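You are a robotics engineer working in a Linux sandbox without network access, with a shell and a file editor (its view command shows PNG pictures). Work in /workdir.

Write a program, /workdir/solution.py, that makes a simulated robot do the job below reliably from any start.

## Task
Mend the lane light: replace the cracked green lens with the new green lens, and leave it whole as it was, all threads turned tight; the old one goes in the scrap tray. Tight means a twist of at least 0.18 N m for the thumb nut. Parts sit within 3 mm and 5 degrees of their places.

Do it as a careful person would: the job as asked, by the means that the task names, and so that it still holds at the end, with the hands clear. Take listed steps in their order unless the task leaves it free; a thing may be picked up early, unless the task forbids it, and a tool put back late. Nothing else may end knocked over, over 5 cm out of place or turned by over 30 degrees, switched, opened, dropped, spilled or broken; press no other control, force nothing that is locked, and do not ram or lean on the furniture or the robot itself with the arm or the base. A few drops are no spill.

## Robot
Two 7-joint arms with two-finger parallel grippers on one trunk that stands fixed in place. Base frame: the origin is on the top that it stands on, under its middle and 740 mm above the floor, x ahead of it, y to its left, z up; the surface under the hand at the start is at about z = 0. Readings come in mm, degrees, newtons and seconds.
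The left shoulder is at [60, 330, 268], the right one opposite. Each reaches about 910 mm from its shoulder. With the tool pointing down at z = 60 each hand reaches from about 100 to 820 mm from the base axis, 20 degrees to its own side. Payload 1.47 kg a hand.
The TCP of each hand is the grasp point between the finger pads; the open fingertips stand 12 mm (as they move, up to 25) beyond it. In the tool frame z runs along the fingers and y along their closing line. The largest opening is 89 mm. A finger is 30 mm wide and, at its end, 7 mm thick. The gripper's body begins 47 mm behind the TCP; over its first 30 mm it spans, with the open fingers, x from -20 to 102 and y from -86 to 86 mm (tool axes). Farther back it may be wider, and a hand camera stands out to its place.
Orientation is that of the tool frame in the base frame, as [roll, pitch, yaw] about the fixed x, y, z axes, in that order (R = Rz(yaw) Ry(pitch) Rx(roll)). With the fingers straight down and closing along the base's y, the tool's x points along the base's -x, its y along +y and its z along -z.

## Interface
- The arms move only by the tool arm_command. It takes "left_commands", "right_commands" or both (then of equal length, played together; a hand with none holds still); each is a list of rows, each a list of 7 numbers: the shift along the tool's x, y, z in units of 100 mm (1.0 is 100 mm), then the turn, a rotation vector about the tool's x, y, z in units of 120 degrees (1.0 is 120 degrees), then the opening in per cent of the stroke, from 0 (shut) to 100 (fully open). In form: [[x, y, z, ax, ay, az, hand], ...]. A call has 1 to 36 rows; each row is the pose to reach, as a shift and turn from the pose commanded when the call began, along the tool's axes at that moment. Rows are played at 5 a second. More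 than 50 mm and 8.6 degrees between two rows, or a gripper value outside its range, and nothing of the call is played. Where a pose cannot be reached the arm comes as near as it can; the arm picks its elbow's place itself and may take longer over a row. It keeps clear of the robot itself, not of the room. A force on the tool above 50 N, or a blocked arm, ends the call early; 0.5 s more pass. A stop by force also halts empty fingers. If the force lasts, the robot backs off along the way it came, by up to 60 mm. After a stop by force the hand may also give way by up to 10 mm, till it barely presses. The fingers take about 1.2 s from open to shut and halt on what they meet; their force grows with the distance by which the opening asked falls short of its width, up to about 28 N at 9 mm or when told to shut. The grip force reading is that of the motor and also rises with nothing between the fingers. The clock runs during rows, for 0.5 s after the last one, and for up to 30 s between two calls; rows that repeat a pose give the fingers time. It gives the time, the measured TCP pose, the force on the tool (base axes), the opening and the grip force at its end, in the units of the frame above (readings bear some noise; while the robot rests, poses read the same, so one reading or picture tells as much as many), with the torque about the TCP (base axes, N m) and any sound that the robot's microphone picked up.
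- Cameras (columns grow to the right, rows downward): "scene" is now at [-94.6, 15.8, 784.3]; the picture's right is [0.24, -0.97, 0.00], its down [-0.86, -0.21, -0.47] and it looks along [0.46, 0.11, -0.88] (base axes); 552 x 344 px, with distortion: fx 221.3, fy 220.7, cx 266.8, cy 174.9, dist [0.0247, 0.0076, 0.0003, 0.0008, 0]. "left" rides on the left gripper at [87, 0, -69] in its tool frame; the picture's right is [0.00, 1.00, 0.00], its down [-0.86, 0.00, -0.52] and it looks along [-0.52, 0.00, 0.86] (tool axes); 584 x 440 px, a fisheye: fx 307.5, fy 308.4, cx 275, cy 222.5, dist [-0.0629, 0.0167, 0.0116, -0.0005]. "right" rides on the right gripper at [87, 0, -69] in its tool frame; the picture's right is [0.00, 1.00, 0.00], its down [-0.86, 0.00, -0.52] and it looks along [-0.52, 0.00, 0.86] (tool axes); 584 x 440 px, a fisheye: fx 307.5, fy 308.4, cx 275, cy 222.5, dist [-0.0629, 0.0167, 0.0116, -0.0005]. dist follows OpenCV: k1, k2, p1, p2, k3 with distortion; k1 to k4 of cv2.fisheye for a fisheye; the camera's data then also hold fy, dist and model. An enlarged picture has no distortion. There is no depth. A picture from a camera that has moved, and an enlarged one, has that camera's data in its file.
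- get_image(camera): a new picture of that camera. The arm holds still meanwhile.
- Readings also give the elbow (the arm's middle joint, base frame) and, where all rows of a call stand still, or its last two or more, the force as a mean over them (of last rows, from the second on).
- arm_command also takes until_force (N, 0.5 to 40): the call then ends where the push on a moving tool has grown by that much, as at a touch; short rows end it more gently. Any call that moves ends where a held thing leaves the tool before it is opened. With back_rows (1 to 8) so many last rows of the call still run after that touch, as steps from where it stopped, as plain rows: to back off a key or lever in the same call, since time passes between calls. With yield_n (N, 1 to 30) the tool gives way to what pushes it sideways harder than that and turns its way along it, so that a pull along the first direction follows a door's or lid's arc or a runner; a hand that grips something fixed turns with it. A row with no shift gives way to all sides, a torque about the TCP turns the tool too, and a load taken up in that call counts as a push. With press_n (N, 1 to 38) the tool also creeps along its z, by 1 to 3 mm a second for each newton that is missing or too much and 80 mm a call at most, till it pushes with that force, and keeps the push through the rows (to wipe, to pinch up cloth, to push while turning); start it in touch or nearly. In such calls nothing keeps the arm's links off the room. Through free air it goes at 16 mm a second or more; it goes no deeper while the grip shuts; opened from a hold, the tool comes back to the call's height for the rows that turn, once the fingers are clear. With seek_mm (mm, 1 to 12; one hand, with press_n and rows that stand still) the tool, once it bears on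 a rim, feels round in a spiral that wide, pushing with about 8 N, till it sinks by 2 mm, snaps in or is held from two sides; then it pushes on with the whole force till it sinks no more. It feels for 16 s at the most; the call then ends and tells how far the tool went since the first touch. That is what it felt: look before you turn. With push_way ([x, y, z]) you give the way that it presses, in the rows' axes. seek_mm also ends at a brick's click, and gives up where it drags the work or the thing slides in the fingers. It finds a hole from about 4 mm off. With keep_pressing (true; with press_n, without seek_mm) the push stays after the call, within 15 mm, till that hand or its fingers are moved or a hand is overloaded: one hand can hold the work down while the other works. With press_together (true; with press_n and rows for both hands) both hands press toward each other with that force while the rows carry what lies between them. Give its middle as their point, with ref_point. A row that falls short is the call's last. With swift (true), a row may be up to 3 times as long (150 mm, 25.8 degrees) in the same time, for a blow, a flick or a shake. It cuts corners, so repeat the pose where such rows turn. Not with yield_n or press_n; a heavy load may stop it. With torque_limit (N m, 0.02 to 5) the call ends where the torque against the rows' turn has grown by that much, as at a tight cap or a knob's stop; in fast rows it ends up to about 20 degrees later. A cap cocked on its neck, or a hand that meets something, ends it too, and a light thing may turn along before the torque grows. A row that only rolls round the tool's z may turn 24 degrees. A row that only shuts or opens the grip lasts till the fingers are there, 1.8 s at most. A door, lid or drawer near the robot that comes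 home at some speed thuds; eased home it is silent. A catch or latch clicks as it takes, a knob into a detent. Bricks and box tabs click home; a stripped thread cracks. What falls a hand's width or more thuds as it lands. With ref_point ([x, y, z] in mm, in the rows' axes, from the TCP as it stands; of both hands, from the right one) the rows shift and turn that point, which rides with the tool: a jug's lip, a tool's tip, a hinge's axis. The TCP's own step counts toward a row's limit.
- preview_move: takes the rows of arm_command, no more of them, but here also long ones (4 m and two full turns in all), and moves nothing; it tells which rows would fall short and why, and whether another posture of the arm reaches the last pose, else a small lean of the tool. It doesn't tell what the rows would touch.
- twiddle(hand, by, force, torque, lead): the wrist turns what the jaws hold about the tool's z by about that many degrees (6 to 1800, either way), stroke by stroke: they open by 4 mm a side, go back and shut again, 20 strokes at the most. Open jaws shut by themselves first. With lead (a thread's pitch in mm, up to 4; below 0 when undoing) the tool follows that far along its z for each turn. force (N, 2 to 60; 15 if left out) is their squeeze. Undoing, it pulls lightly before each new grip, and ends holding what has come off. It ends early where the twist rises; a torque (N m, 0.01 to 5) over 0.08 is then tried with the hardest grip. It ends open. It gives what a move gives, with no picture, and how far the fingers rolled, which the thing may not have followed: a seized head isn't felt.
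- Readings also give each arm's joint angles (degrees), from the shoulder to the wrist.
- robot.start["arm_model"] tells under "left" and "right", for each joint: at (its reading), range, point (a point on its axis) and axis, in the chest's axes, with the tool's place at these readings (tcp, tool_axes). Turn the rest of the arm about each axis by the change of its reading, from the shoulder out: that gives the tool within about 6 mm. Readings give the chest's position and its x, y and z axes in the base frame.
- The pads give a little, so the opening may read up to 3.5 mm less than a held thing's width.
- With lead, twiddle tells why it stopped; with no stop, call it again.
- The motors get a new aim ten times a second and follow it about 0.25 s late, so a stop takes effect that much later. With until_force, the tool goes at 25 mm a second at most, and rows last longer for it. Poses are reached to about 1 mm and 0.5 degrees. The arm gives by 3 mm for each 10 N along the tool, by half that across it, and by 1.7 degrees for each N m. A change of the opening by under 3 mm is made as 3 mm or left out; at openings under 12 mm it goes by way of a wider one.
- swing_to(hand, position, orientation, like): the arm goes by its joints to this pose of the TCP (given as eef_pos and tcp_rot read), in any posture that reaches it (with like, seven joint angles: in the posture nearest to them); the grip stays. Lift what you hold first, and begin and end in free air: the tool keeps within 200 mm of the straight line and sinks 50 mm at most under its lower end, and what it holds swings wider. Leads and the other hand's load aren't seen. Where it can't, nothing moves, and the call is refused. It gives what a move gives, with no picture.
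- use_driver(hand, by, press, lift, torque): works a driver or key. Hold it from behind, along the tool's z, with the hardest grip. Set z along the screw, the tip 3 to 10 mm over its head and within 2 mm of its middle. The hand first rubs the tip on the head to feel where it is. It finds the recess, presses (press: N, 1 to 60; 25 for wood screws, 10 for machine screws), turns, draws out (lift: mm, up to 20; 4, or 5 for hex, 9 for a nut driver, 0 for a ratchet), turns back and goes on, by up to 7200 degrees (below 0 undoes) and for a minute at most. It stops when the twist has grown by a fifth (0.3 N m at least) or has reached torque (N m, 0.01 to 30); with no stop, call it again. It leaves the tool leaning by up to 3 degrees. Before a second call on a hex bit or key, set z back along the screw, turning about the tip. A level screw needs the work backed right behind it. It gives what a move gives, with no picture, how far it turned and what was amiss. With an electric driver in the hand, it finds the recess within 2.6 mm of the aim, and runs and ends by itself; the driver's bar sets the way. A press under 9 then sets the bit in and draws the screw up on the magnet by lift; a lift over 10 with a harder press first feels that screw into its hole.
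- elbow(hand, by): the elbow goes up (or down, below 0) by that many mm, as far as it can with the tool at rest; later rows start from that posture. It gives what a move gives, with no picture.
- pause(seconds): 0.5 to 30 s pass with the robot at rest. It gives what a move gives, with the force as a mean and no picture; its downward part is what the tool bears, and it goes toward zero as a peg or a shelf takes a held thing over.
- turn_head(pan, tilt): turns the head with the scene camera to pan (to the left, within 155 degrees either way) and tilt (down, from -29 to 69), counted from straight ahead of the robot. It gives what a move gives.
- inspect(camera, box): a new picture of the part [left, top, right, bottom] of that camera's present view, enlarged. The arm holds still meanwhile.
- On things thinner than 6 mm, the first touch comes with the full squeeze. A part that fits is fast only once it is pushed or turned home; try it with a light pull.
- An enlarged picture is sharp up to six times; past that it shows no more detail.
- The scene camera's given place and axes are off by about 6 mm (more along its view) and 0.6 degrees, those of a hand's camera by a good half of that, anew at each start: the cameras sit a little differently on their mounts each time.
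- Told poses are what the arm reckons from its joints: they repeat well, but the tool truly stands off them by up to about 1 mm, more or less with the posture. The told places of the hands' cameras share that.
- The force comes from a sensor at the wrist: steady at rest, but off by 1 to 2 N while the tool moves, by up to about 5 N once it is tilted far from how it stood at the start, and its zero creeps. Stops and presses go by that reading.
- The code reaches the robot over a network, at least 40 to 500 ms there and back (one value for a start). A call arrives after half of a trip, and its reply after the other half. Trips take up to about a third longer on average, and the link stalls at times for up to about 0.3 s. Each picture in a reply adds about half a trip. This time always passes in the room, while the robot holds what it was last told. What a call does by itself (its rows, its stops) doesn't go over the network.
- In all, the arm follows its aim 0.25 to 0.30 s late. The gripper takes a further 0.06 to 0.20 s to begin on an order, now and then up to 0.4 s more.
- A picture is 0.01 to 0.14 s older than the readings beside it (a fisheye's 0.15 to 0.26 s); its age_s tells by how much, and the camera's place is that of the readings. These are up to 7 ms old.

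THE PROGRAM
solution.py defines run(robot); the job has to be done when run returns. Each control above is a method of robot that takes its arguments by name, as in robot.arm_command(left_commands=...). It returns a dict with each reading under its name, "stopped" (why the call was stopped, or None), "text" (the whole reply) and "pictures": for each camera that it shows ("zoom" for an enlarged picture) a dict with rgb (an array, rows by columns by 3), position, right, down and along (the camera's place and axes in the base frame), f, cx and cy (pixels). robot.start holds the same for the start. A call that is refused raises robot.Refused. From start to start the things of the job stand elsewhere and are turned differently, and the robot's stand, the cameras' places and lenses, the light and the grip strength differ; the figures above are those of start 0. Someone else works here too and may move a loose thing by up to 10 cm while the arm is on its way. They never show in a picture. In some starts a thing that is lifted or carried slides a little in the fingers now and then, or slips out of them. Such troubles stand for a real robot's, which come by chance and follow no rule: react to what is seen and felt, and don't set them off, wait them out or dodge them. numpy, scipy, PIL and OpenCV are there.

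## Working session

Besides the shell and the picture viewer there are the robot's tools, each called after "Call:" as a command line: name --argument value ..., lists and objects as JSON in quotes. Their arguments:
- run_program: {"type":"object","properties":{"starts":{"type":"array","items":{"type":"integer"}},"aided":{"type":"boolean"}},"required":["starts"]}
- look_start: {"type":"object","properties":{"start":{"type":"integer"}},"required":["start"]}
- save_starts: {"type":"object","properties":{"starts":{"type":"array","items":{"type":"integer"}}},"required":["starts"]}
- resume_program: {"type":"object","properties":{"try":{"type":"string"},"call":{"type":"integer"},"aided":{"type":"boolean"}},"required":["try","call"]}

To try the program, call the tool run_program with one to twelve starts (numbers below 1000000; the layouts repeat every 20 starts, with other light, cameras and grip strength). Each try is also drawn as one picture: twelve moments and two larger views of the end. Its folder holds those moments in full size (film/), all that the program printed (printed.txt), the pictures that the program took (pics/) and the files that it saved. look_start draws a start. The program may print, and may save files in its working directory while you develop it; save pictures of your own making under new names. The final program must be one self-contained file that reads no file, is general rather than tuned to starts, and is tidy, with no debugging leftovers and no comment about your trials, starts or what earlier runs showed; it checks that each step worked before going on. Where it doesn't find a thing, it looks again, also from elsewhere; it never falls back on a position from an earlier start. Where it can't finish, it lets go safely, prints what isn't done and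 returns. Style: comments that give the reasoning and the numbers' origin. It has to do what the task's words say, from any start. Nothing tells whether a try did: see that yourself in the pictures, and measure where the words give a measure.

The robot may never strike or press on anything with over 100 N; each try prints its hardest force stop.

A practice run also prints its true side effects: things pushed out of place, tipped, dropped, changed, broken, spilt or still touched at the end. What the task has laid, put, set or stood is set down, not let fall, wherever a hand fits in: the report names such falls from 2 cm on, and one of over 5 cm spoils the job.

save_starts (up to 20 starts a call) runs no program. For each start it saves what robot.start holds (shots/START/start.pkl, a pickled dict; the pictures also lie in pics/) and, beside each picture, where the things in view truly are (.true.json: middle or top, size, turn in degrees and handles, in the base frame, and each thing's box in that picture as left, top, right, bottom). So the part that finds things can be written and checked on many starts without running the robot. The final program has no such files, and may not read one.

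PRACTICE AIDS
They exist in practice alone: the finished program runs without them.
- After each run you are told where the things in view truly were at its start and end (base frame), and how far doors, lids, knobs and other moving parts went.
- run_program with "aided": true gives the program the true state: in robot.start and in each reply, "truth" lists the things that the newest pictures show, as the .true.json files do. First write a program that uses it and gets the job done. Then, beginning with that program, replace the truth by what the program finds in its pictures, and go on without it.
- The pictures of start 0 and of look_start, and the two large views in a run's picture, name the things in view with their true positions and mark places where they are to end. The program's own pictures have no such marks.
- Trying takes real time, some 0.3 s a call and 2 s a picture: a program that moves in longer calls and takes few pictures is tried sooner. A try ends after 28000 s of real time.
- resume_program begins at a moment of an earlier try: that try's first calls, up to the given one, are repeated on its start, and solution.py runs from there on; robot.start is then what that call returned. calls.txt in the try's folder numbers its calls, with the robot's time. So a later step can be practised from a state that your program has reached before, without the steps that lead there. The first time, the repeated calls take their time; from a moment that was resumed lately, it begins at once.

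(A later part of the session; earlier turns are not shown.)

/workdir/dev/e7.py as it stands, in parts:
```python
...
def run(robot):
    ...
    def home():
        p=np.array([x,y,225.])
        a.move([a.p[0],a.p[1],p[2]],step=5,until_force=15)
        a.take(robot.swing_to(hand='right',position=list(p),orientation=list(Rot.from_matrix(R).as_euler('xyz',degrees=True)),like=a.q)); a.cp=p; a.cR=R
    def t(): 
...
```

```bash
cd /workdir; R=runs/008_start0; cat $R/printed.txt | sed 's/ q \[[^]]*\]//;s/right_//g;s/ | joint.*elbow[^|]*//;s/the force on the tool changed.*//' | cut -c1-430
```

```text
=== yield [1.5, 0]
right t 402.4 p [310.5  29.1 225.5] err [ 0.7 -0.1  0.5] rot [-179.6, 0.3, -179.9] F [-0.3  0.7  0.3] M [-0.11 -0.04  0.  ] gap 32.0 27.7  
right t 404.7 p [311.2  30.8 214.8] err [-0.3  0.1 -0.2] rot [179.9, 0.1, -179.9] F [0.2 0.2 0.3] M [-0.02  0.03  0.  ] gap 32.0 27.7  
     truth ([312.0, 31.0, 197.0], -92.0, 0)
right t 407.6 p [311.7  31.3 209.9] err [ 0.2  0.6 12.9] rot [179.8, 0.3, -179.9] F [-0.3  0.3  1.2] M [-0.08 -0.01  0.  ] gap 32.0 28.0 STOP stopped in row 12 (right hand): 
     truth ([312.0, 31.0, 192.0], -92.0, 1)
=== yield [0, -2]
right t 409.3 p [311.5  31.1 225.1] err [-0.2 -0.2  0.1] rot [179.7, 0.3, -179.9] F [ 0.1  0.8 -0.1] M [-0.11  0.01 -0.01] gap 32.0 28.0  
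right t 411.5 p [309.7  28.7 214.9] err [-0.3  0.  -0.1] rot [179.9, -0.2, -179.9] F [0.2 0.3 0.2] M [-0.05  0.03  0.  ] gap 32.0 27.6  
     truth ([310.0, 29.0, 197.0], -91.0, 1)
right t 415.8 p [309.9  30.1 202.2] err [-0.1  1.4  5.2] rot [-179.7, 0.0, -179.9] F [0.2 1.1 0.7] M [-0.01  0.    0.02] gap 32.0 28.3 STOP stopped in row 18 (right hand): 
     truth ([310.0, 30.0, 184.0], -92.0, 0)
=== yield [-3, 0]
right t 417.1 p [311.3  31.4 208.5] err [  1.4   1.3 -16.5] rot [-179.9, 0.3, -179.9] F [-0.1 -0.2  9.9] M [-0.08 -0.01  0.  ] gap 32.0 28.0 STOP stopped in row 3 (right hand): 
right t 419.4 p [307.2  30.6 215. ] err [ 0.2 -0.1  0. ] rot [179.9, -0.2, -179.9] F [0.1 0.2 0.1] M [-0.03  0.01  0.  ] gap 32.0 28.4  
     truth ([307.0, 31.0, 198.0], -92.0, 3)
right t 422.3 p [307.3  30.9 208.7] err [ 0.3  0.2 11.7] rot [179.8, 0.1, 180.0] F [0.  0.6 1. ] M [-0.11  0.03  0.  ] gap 32.0 28.0 STOP stopped in row 12 (right hand): 
     truth ([308.0, 31.0, 192.0], -92.0, 2)
=== seek [2, 0]
right t 424.0 p [307.4  30.6 225.2] err [ 0.1 -0.3  0.2] rot [179.8, 0.1, 180.0] F [ 0.   0.6 -0.3] M [-0.09  0.   -0.01] gap 32.0 27.9  
right t 426.2 p [312.3  30.9 211.3] err [ 0.3  0.2 -0.7] rot [179.8, 0.0, 180.0] F [0.  0.5 0.3] M [-0.06  0.    0.  ] gap 32.0 27.2  
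     truth ([312.0, 31.0, 195.0], -92.0, 2)
right t 432.1 p [309.6  30.  200.8] err [ -2.4  -0.7 -11.2] rot [180.0, 0.3, -180.0] F [0.6 0.5 0.9] M [-0.06 -0.03  0.03] gap 32.0 27.9 STOP stopped in row 4 (right hand): it sank and bears again, or is held from two sides; the commanded pose is now the measured one
     >> ['the right tool went since the first touch: [-2.7, -1.2, -7.6]', 'stopped in row 4 (right hand): it sank and bears again, or is held from two sides; the commanded pose is now the measured one']
     truth ([310.0, 30.0, 184.0], -92.0, 0)
=== seek [0, -3]
right t 433.4 p [311.   31.3 206.7] err [  1.4   1.3 -18.3] rot [179.8, 0.5, -180.0] F [0.6 0.6 8.7] M [-0.13  0.02  0.  ] gap 31.6 27.9 STOP stopped in row 3 (right hand): 
right t 435.7 p [309.8  27.8 211.9] err [-0.2  0.1 -0.1] rot [-180.0, 0.2, 180.0] F [-0.2  0.5  0.4] M [-0.07 -0.02  0.  ] gap 31.6 28.0  
     truth ([310.0, 28.0, 197.0], -92.0, 3)
right t 439.5 p [309.4  29.8 199.3] err [ -0.6   2.1 -12.7] rot [-180.0, 0.2, 180.0] F [0.5 0.7 0.9] M [-0.04 -0.02  0.01] gap 31.6 27.9 STOP stopped in row 4 (right hand): it sank and bears again, or is held from two sides; the commanded pose is now the measured one
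     >> ['the right tool went since the first touch: [-0.8, 1.7, -7.5]', 'stopped in row 4 (right hand): it sank and bears again, or is held from two sides; the commanded pose is now the measured one']
     truth ([310.0, 30.0, 184.0], -92.0, 0)
=== seek [-3, 2]
right t 440.8 p [310.8  31.2 205.5] err [  1.4   1.4 -19.5] rot [179.8, 0.5, -180.0] F [0.1 0.1 9.5] M [-0.15  0.02  0.  ] gap 31.6 27.8 STOP stopped in row 3 (right hand): 
right t 443.1 p [307.5  32.9 211.6] err [ 0.5  0.2 -0.4] rot [180.0, 0.2, -180.0] F [ 0.   0.7 -0.2] M [-0.1   0.01  0.  ] gap 31.6 28.1  
     truth ([308.0, 33.0, 198.0], -92.0, 2)
right t 448.9 p [309.4  29.7 198.2] err [  2.4  -3.  -13.8] rot [180.0, 0.3, 179.9] F [0.8 0.5 0.8] M [-0.01  0.01  0.  ] gap 31.6 27.8 STOP stopped in row 4 (right hand): it sank and bears again, or is held from two sides; the commanded pose is now the measured one
     >> ['the right tool went since the first touch: [2.3, -3.3, -7.6]', 'stopped in row 4 (right hand): it sank and bears again, or is held from two sides; the commanded pose is now the measured one']
     truth ([310.0, 30.0, 184.0], -92.0, 0)
t: 516.9 | eef_pos: [309.7, 30.6, 194.7] | tcp_rot: [180.0, -0.2, -100.4] | contact_force: [0.0, 0.6, 0.4] | mean force: [0.02, 0.72, 0.45] | moment: [-0.09, 0.01, 0.0] | finger_gap: 47.6 | grip_force: 0.0| fingers rolled: 1180.0 | strokes: 7
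     truth ([310.0, 30.0, 181.0], 168.0, 0)
t: 580.5 | eef_pos: [309.8, 29.2, 192.9] | tcp_rot: [179.2, -0.7, -100.7] | contact_force: [0.5, 0.4, 0.9] | mean force: [0.21, 0.36, 0.81] | moment: [-0.06, 0.08, 0.0] | finger_gap: 47.6 | grip_force: 0.1| fingers rolled: 900.0 | strokes: 6
     truth ([310.0, 30.0, 179.0], -13.0, 0)
t: 604.9 | eef_pos: [309.9, 29.9, 192.9] | tcp_rot: [179.4, 0.6, -25.8] | contact_force: [0.2, 0.5, 0.5] | mean force: [0.24, 0.54, 0.56] | moment: [-0.08, 0.04, 0.0] | finger_gap: 47.6 | grip_force: 0.0| fingers rolled: 84.0 | strokes: 3 | stopped: the twist at the wrist rose to the torque asked for
     truth ([310.0, 30.0, 178.0], -90.0, 0)
right t 607.0 p [309.9  30.  193. ] err [0.  0.1 0.1] rot [179.4, 0.6, -25.8] F [0.1 0.6 0.8] M [-0.08  0.03  0.  ] gap 31.6 28.1  
right t 608.4 p [309.9  30.  193. ] err [0.  0.1 0.1] rot [179.4, 0.6, -27.1] F [0.6 0.  0.4] M [-0.05  0.07  0.25] gap 31.6 27.7  
     >> []
right t 609.8 p [309.9  30.  193. ] err [0.  0.1 0.1] rot [179.3, 0.7, -29.0] F [ 0.6 -0.2  0.9] M [-0.08  0.15  0.31] gap 31.6 27.8  
     >> []
right t 611.2 p [309.9  30.  192.9] err [0.  0.1 0. ] rot [179.3, 0.8, -30.9] F [0.1 0.2 0.5] M [-0.05  0.09  0.39] gap 31.6 28.3  
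     >> []
right t 612.6 p [309.8  30.  192.9] err [-0.1  0.1  0. ] rot [179.7, 0.7, -33.3] F [-0.5 -0.4  0.5] M [ 0.09 -0.01  0.33] gap 32.0 28.0  
     >> []
right t 614.0 p [309.8  30.  192.9] err [-0.1  0.1  0. ] rot [179.5, 0.5, -35.2] F [ 0.  -0.4  0.6] M [-0.02  0.03  0.32] gap 31.6 27.5  
     >> []
right t 615.4 p [309.8  30.  192.9] err [-0.1  0.1  0. ] rot [179.5, 0.5, -37.5] F [0.6 0.3 0.3] M [-0.01  0.08  0.27] gap 31.6 28.3  
     >> []
right t 616.8 p [309.7  30.1 192.8] err [-0.2  0.2 -0.1] rot [179.4, 0.6, -39.3] F [ 0.4 -0.3 -0.1] M [0.03 0.07 0.24] gap 31.6 27.6  
     >> []
right t 618.2 p [309.7  30.1 192.8] err [-0.2  0.2 -0.1] rot [179.5, 0.6, -41.1] F [0.1 0.2 0.5] M [-0.06  0.03  0.22] gap 31.6 27.8  
     >> []
     truth ([310.0, 30.0, 178.0], -93.0, 0)
right t 620.1 p [309.7  30.1 192.8] err [-0.2  0.2 -0.1] rot [179.4, 0.6, -41.6] F [0.2 0.7 0.2] M [-0.1   0.03  0.  ] gap 49.2 0.1  
0.35 t: 634.8 | eef_pos: [310.3, 29.4, 192.6] | tcp_rot: [179.6, 0.4, -50.8] | contact_force: [-0.1, 0.2, 0.6] | mean force: [0.06, -0.01, 0.55] | moment: [-0.02, -0.01, 0.01] | finger_gap: 46.8 | grip_force: 0.0| fingers rolled: 1.0 | strokes: 2 | stopped: the twist at the wrist rose to the torque asked for
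     truth ([310.0, 30.0, 178.0], -93.0, 0)
0.5 t: 661.2 | eef_pos: [309.8, 30.0, 191.8] | tcp_rot: [179.5, 0.6, -49.0] | contact_force: [-0.2, 0.6, 0.6] | mean force: [-0.33, 0.74, 0.59] | moment: [-0.09, -0.02, 0.0] | finger_gap: 46.0 | grip_force: 0.2| fingers rolled: 50.0 | strokes: 3 | stopped: the twist at the wrist rose to the torque asked for
     truth ([310.0, 30.0, 178.0], -92.0, 0)
0.7 t: 678.3 | eef_pos: [309.8, 29.9, 191.3] | tcp_rot: [179.7, 0.9, -47.8] | contact_force: [-0.1, 0.1, 0.6] | mean force: [0.0, 0.13, 0.49] | moment: [-0.01, 0.0, 0.0] | finger_gap: 46.8 | grip_force: 0.1| fingers rolled: 60.0 | strokes: 2
     truth ([310.0, 30.0, 178.0], -93.0, 0)
1.0 t: 695.5 | eef_pos: [309.5, 30.2, 191.8] | tcp_rot: [179.8, 0.8, -46.4] | contact_force: [-0.2, 0.2, 0.4] | mean force: [-0.22, 0.25, 0.52] | moment: [-0.03, -0.03, 0.0] | finger_gap: 46.0 | grip_force: 0.1| fingers rolled: 60.0 | strokes: 2
     truth ([310.0, 30.0, 178.0], -93.0, 0)
```

```bash
cd /workdir; mkdir -p src; cat > src/a_head.py <<'E'
"""Mend the lane light: swap its cracked green lens for the new one.

The light is a post on a fixed plate. From below it carries a green lens, a red lens and a
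number drum, all clamped by a thumb nut. The nut, the drum and the red lens are taken off and
stood on the table, the cracked lens is set into the scrap tray, and the stack is built up
again on the new lens. One arm does the work at the post; the other one only passes things
on that the first cannot reach.

Lengths are in mm and angles in degrees, in the base frame, with the table top at z = 0.
"""
from dataclasses import dataclass

import cv2
import numpy as np
from scipy.optimize import least_squares
from scipy.spatial.transform import Rotation

UP = np.array([0.0, 0.0, 1.0])


@dataclass(frozen=True)
class Shape:
    """A ring with a bore along its axis, and the colours of its end faces and its side."""
    radius: float
    height: float
    bore: float
    face: str
    side: str


# Sizes of the product, as measured on it. The nut has twelve sides; 15.7 is its mean radius.
GREEN = Shape(28.0, 42.0, 9.5, "dark", "green")
RED = Shape(28.0, 42.0, 9.5, "dark", "red")
DRUM = Shape(28.0, 30.0, 9.5, "white", "white")
NUT = Shape(15.7, 17.0, 3.3, "dark", "dark")
STUD_TOP = 184.0
TRAY_HALF, TRAY_RIM, TRAY_FLOOR = np.array([75.0, 65.0]), 35.0, 4.0
# The leaflet is an A3 sheet that leans back on a foot.
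LEAFLET_HALF, LEAFLET_LENGTH, LEAFLET_SLOPE, LEAFLET_DEPTH = 210.0, 297.0, 62.5, 193.0


def heading(yaw):
    """Level unit vector(s) at that angle from the base's x."""
    a = np.radians(yaw)
    return np.stack([np.cos(a), np.sin(a), np.zeros_like(a)], -1)


def bearing(vector):
    return np.degrees(np.arctan2(vector[..., 1], vector[..., 0]))


def wrap(angle, period=360.0):
    return (angle + period / 2) % period - period / 2


def at_height(xy, z):
    xy = np.asarray(xy, float)[..., :2]
    return np.concatenate([xy, np.broadcast_to(z, xy.shape[:-1])[..., None]], -1)


def length(vector):
    return np.linalg.norm(vector, axis=-1)


def grid(*axes):
    return np.stack(np.meshgrid(*axes, indexing="ij"), -1).reshape(-1, len(axes))


def patch(centre, half, step):
    """A square grid of places (x, y) round a centre."""
    span = np.arange(-half, half + step / 2, step)
    return grid(centre[0] + span, centre[1] + span)


def ramp(value, low, high):
    return np.clip((value - low) / (high - low), 0.0, 1.0)


E
cat > src/b_vision.py <<'E'
# ---------------------------------------------------------------------------------------------
# Seeing. There is no depth, so each finder tries places at known heights, projects points of
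# the thing's surface into the picture and scores the colours that it meets there.
# ---------------------------------------------------------------------------------------------

class View:
    """One picture with its camera. shift and turn correct the camera's told pose."""

    def __init__(self, picture, shift=0.0, turn=np.eye(3)):
        self.picture = picture
        self.origin = np.asarray(picture["position"], float) + shift
        self.axes = turn @ np.column_stack([picture[k] for k in ("right", "down", "along")])
        self.rgb = cv2.GaussianBlur(np.asarray(picture["rgb"], np.float32), (0, 0), 0.7) + 4.0
        self.maps = {}

    def pixels(self, points):
        """Column and row of points; far outside the picture for those the lens cannot see."""
        camera = self.picture
        x, y, z = np.moveaxis((points - self.origin) @ self.axes, -1, 0)
        across = np.hypot(x, y) + 1e-9
        angle = np.arctan2(across, z)
        if camera.get("model") == "fisheye":
            bent = angle * np.polyval([*camera["dist"][::-1], 1.0], angle ** 2)
            u, v = x / across * bent, y / across * bent
        else:
            u, v = x / np.maximum(z, 1.0), y / np.maximum(z, 1.0)
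            if camera.get("dist") is not None:
                k1, k2, p1, p2, k3 = camera["dist"]
                r2 = u * u + v * v
                gain = np.polyval([k3, k2, k1, 1.0], r2)
                u, v = (u * gain + 2 * p1 * u * v + p2 * (r2 + 2 * u * u),
                        v * gain + 2 * p2 * u * v + p1 * (r2 + 2 * v * v))
        uv = np.stack([camera["cx"] + camera["f"] * u,
                       camera["cy"] + camera.get("fy", camera["f"]) * v], -1)
        return np.where(angle[..., None] < 1.05, uv, -1e4)    # the fisheye is black past 60 deg

    def sample(self, image, points):
        """The image's values at these points; NaN outside the picture."""
        uv = self.pixels(points).astype(np.float32).reshape(-1, 2)
        rows = np.resize(uv, (len(uv) // 1024 + 1, 1024, 2))    # cv2.remap wants a modest 2-D map
        values = cv2.remap(image, rows, None, cv2.INTER_LINEAR, borderValue=(np.nan,) * 3)
        values = values.reshape(-1, *image.shape[2:])[:len(uv)]
        return values.reshape(points.shape[:-1] + image.shape[2:])

    def cast(self, points, z):
        """Where the rays through these points meet the level z."""
        rays = points - self.origin
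        return self.origin + rays * ((z - self.origin[2]) / rays[..., 2:])

    def balance(self, centre, half):
        """Make the colour maps. Light and colour cast vary, so all is measured against the
        grey table, which fills most of the square round centre."""
        seen = self.sample(self.rgb, at_height(patch(centre, half, half / 30), 0.0))
        seen = seen[np.isfinite(seen[:, 0])]
        if len(seen) < 50:
            seen = self.rgb[::8, ::8].reshape(-1, 3)
        tint = np.ptp(np.log(seen), axis=1)
        seen = seen[tint <= max(0.3, np.percentile(tint, 20))]
        bright = seen.mean(1)
        table = np.median(seen[bright >= 0.6 * np.percentile(bright, 75)], axis=0)
        r, g, b = np.moveaxis(self.rgb / table, -1, 0)
        light = (r + g + b) / 3
        # Against the table: black plastic reads 0.45, shadows 0.7 or more, the drum 1.35.
        red = ramp(r / np.maximum(g, b), 1.3, 1.8)
        green = ramp(g / np.maximum(r, b), 1.1, 1.35)
        grey = 1 - np.maximum(red, green)
        dark, white = grey * ramp(light, 0.72, 0.56), grey * ramp(light, 1.08, 1.22)
        maps = dict(light=light, red=red, green=green, dark=dark, white=white,
                    plain=grey - dark - white)
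        self.maps = {name: image.astype(np.float32) for name, image in maps.items()}
        return self

    def has(self, colour, points, unseen=0.0):
        """How much of that colour (0 to 1) each point shows."""
        return np.nan_to_num(self.sample(self.maps[colour], points), nan=unseen)

    def arc(self, centres, radius, start=0.0, end=330.0, count=12):
        """Points on level circles round centres; angle 0 is the side that faces the camera."""
        facing = bearing(self.origin - centres)[..., None]
        return centres[..., None, :] + radius * heading(facing + np.linspace(start, end, count))


def all_of(*shares):
    """Joins the shares of several tests so that one bad test spoils the whole."""
    return np.prod([np.clip(s, 0.0, 1.0) for s in shares], axis=0) ** (2.0 / len(shares))


def best_of(score, guesses, steps):
    """The best-scoring guess, polished on ever finer grids, and its score. Scores have flat
    tops, so each round takes the middle of the top."""
    best = guesses[np.argmax(score(guesses))]
    offsets = grid(*[np.linspace(-1.5, 1.5, 7) * step for step in steps])
    for scale in (1.0, 1.0, 0.5):
        near = best + scale * offsets
        scores = score(near)
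        best = near[scores >= scores.max() - 0.01].mean(0)
    return best, float(scores.max())


def ring_score(view, shape, feet):
    """How well the picture shows that part upright with its foot at these places."""
    tops, r = feet + shape.height * UP, shape.radius
    face = [view.has(shape.face, view.arc(tops, k * r)).mean(-1) for k in (0.55, 0.85)]
    beyond = 1 - view.has(shape.face, view.arc(tops, r + 4, 80, 280), 0.5).mean(-1)
    if shape is DRUM:       # its side lies in shade and looks like the table; its bore is dark
        own = 1 - view.has("white", view.arc(tops, 5.0), 1.0).mean(-1)
    elif shape is NUT:      # unlike a piece of some larger dark thing, it ends on the near side
        own = view.has("plain", view.arc(feet, r + 9, -80, 80)).mean(-1)
    else:
        own = view.has(shape.side, view.arc((feet + tops) / 2, r, -55, 55, 7)).mean(-1)
    return all_of(*face, beyond, own)


def find_ring(view, shape, places, z=0.0):
    """The foot of an upright part, searched over places that lie about 4 mm apart."""
    xy, score = best_of(lambda c: ring_score(view, shape, at_height(c, z)), places, (3, 3))
    return at_height(xy, z), score


def find_light(view, places):
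    """The axis of the whole light: dark nut on white drum on red on green."""
    def score(xy):
        def share(colour, z, radius, *span):
            return view.has(colour, view.arc(at_height(xy, z), radius, *span)).mean(-1)
        return all_of(share("dark", 187, 10), share("white", 170, 24, -110, 110),
                      share("red", 119, 28, -55, 55, 7), 2 * share("green", 77, 28, -70, 70, 9))
    return best_of(score, places, (3, 3))


def find_tray(view, places):
    """The scrap tray as (x, y, yaw): red up to its rim and not beyond it."""
    side = np.linspace(-0.8, 0.8, 5)
    outline = np.array([p for s in side for p in ((s, 1), (s, -1), (1, s), (-1, s))])

    def score(poses):
        def red(margin, z, unseen):
            local = outline * (TRAY_HALF + margin)
            points = (at_height(poses, z)[:, None] + local[:, :1] * heading(poses[:, 2:])
                      + local[:, 1:] * heading(poses[:, 2:] + 90))
            return view.has("red", points, unseen)
        # The outline in the picture is the rim on the far sides and the foot on the near ones.
        beyond = 1 - np.minimum(red(4, TRAY_RIM, 0.5), red(0, 0.0, 0.5))
        return all_of(red(-4, TRAY_RIM, 0.5).mean(-1), red(-25, TRAY_RIM, 0.5).mean(-1),
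                      beyond.mean(-1))

    redness = view.has("red", view.arc(at_height(places, TRAY_RIM), 55.0)).mean(-1)
    likely = places[np.argsort(-redness)[:200]]
    guesses = np.array([(*xy, yaw) for xy in likely for yaw in range(0, 180, 10)])
    return best_of(score, guesses, (4, 4, 4))


# The larger drawings on the leaflet and bare paper between them, as (across, up the slope) from
# the middle of its lower edge. The first entry is the middle of the dark square "from above".
LEAFLET_INK = np.array([
    (126, 67), (87, 27), (165, 27), (87, 107), (165, 107), (126, 26), (126, 108), (85, 67),
    (167, 67), (-23, 30), (-23, 65), (-23, 90), (-152, 78), (-115, 128), (-152, 161), (-51, 209),
    (50, 227), (-17, 261), (83, 261), (150, 158), (-170, 286), (-90, 286)], float)
LEAFLET_PAPER = np.array([
    (195, 30), (195, 100), (55, 30), (55, 100), (25, 70), (25, 120), (-70, 70), (-70, 115),
    (-100, 40), (-192, 70), (-160, 120), (-100, 200), (-190, 210), (0, 205), (0, 160), (100, 200),
    (195, 200), (-60, 255), (40, 262), (30, 287), (130, 287), (195, 287)], float)


def leaflet_points(poses, marks):
    """Points of the sheet, for poses (x, y, yaw) of the middle of its lower edge."""
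    slope = np.radians(LEAFLET_SLOPE)
    rise = np.cos(slope) * heading(poses[..., 2:] + 90) + np.sin(slope) * UP
    return (at_height(poses, 0.0)[..., None, :] + marks[:, :1] * heading(poses[..., 2:])
            + marks[:, 1:] * rise)


def find_leaflet(view, places):
    """The leaflet's pose, from its print. It is the one tall thing that an arm could hit."""
    def score(poses):
        ink, paper = (view.has("light", leaflet_points(poses, marks), 0.75)
                      for marks in (LEAFLET_INK, LEAFLET_PAPER))
        level = np.maximum(np.median(paper, axis=-1, keepdims=True), 0.6)
        return all_of(ramp(ink / level, 0.9, 0.55).mean(-1), ramp(paper / level, 0.6, 0.9).mean(-1))

    # Only places that could be the dark square need to be tried at every yaw.
    squares = at_height(places, leaflet_points(np.zeros(3), LEAFLET_INK[:1])[0, 2])
    darkness = (view.has("dark", view.arc(squares, 42.0)).mean(-1) + view.has("dark", squares) / 2
                - view.has("dark", view.arc(squares, 95.0)).mean(-1))
    likely = places[np.argsort(-darkness)[:300]]
    guesses = np.array([(*xy, yaw) for xy in likely for yaw in range(0, 360, 4)])
    guesses[:, :2] -= leaflet_points(guesses, LEAFLET_INK[:1])[:, 0, :2] - guesses[:, :2]
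    return best_of(score, guesses, (5, 5, 2))


def fit_rim(view, shape, top):
    """The exact middle of a level end face, from the edge of its far half, which is the half
    that stands against something else than the part's own side. None if that edge isn't round."""
    sign = 1.0 if shape.face == "dark" else -1.0
    brightness = np.log(view.rgb.max(-1))
    for window in (5.0, 2.0):
        spokes = view.arc(top, 1.0, 75, 285, 64) - top
        radii = shape.radius + np.arange(-window, window, 0.1)
        profile = view.sample(brightness, top + radii[:, None, None] * spokes)
        rise = np.nan_to_num(sign * (profile[8:] - profile[:-8]))
        peak = np.maximum(rise - 0.7 * rise.max(0), 0.0) + 1e-9
        peak *= np.abs(np.arange(len(rise))[:, None] - rise.argmax(0)) <= 8
        edge = (top + ((radii[4:-4] @ peak) / peak.sum(0))[:, None] * spokes)[rise.max(0) > 0.04]
        if len(edge) < 24:
            return None
        fit = least_squares(lambda xy: length(edge[:, :2] - xy) - shape.radius, top[:2],
                            loss="cauchy", f_scale=0.4)
        top = at_height(fit.x, top[2])
    return top if np.sum(np.abs(fit.fun) < 0.9) >= 36 else None


E
cat > dev/t_survey.py <<'E'
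import pickle,json,time,sys
exec(open('src/a_head.py').read()+open('src/b_vision.py').read())
np.set_printoptions(precision=1,suppress=True,linewidth=200)
for s in map(int,sys.argv[1:]):
    d=pickle.load(open(f'shots/{s}/start.pkl','rb'))
    T={x['name']:x for c in ['scene','left','right'] for x in json.load(open(f'shots/{s}/pics/000_{c}.true.json'))['things']}
    t0=time.time()
    v=View(d['pictures']['scene']).balance([280,0],250)
    places=grid(np.arange(0,800,4.),np.arange(-750,750,4.))
    pos=lambda n:np.array(T[n].get('centre',T[n].get('top'))[:2])
    l,ls=find_light(v,places)
    far=places[length(places-l)>70]
    g,gs=find_ring(v,GREEN,far)
    t,ts=find_tray(v,places[::3]); f,fs=find_leaflet(v,places[::3])
    fe=(f[:2]+96.5*heading(f[2]+90)[:2]-pos('leaflet'),round(wrap(f[2]-T['leaflet']['yaw']))) if 'leaflet' in T else f
    print(s,'light',l-pos('thumb nut'),round(ls,2),'lens',g[:2]-pos('green lens'),round(gs,2),'tray',t[:2]-pos('scrap tray'),round(wrap(t[2]-T['scrap tray']['yaw'],180)),round(ts,2),'leaf',*fe,round(fs,2),round(time.time()-t0,1))
E
python3 dev/t_survey.py $(seq 0 19)
```

```text
0 light [ -0.8 -13.9] 0.53 lens [ -1.5 -13.8] 0.92 tray [  1.6 -16.7] -1 0.94 leaf [ -3.6 -12.3] -2 0.95 1.0
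1 light [8.2 3.8] 0.59 lens [6.  2.4] 0.98 tray [12.7  9.2] 0 0.82 leaf [11.7  3.3] -3 0.95 0.9
2 light [3.6 1.1] 0.44 lens [2.5 2.2] 0.88 tray [5.3 2. ] -1 0.89 leaf [9.  4.8] -1 0.99 0.9
3 light [ 7.3 -8.3] 0.58 lens [  5.4 -10.4] 0.99 tray [ 8.4 -5.6] 0 0.84 leaf 471.9102183735426 -332.3482970959877 273.72727272727275 0.93 0.8
4 light [25.2  1.7] 0.28 lens [22.4  1.4] 0.97 tray [24.9  5.1] -10 0.69 leaf [ 321.9 -517.6] -8 0.59 0.8
5 light [-6.1 -8. ] 0.4 lens [-6.8 -8.3] 0.9 tray [-5.4 -9.8] 0 0.84 leaf [-1.3 -7. ] 0 0.98 0.9
6 light [1.6 0.8] 0.45 lens [ 1.8 -0.5] 0.87 tray [ 3.7 -2.3] 0 0.92 leaf [-0.5  5.5] -1 0.99 0.9
7 light [10.5 -1.8] 0.51 lens [ 9.  -1.9] 0.88 tray [11.9  1.8] 0 0.88 leaf [19.7  1.4] 0 0.99 0.9
8 light [ 11.4 -13.3] 0.62 lens [ 12.6 -17.4] 0.99 tray [ 15.  -13.2] 0 0.86 leaf [ 17.9 -25. ] 1 0.86 0.8
9 light [-0.7 -4.3] 0.65 lens [-0.6 -4.5] 1.0 tray [ 4.7 -6.4] -1 0.91 leaf [-5.9 -6.1] -1 0.95 0.9
10 light [5.2 2.6] 0.48 lens [4.9 1.8] 0.97 tray [2.9 5.7] 1 0.83 leaf 510.9367335250579 -317.63238800507855 277.18333333333334 0.95 0.9
11 light [14.   5.1] 0.27 lens [15.8  7. ] 0.93 tray [ 3.  -3.8] 90 0.75 leaf [29.8  7. ] 1 0.89 0.9
12 light [5.4 4.9] 0.6 lens [5.8 3. ] 0.92 tray [7.  8.6] 0 0.82 leaf [16.7  3.9] -2 0.98 0.9
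13 light [1.1 8. ] 0.49 lens [-0.2 10.9] 0.95 tray [3.5 9.3] -1 0.85 leaf [ 2.5 13.9] -1 0.95 0.8
14 light [2.1 6.3] 0.27 lens [-0.1  2.9] 0.91 tray [-1.3  5.3] 0 0.85 leaf [11.9 -4. ] 0 0.94 0.9
15 light [10.4  7.2] 0.49 lens [10.3 10. ] 0.98 tray [14.   7.3] 0 0.91 leaf 399.0285553074913 -202.51441802182023 273.05818840579747 0.99 0.9
16 light [-2.4  0.6] 0.47 lens [-3.7  1.5] 0.9 tray [-3.7 -4.2] 1 0.89 leaf 506.65759700654246 -422.7351598219555 269.4142857142856 0.95 0.9
17 light [4.6 1.2] 0.44 lens [4.6 2. ] 0.95 tray [5.5 1.4] 0 0.89 leaf [7.9 5. ] -1 1.0 0.9
18 light [12.2 -1.1] 0.51 lens [14.  -2.2] 0.95 tray [13.5 -3.7] 1 0.95 leaf [19.5 -5. ] 1 0.91 0.9
19 light [10.   9.3] 0.59 lens [10.2 11. ] 0.96 tray [10.6 12.2] 0 0.82 leaf [18.7 18. ] 3 0.98 0.9
```

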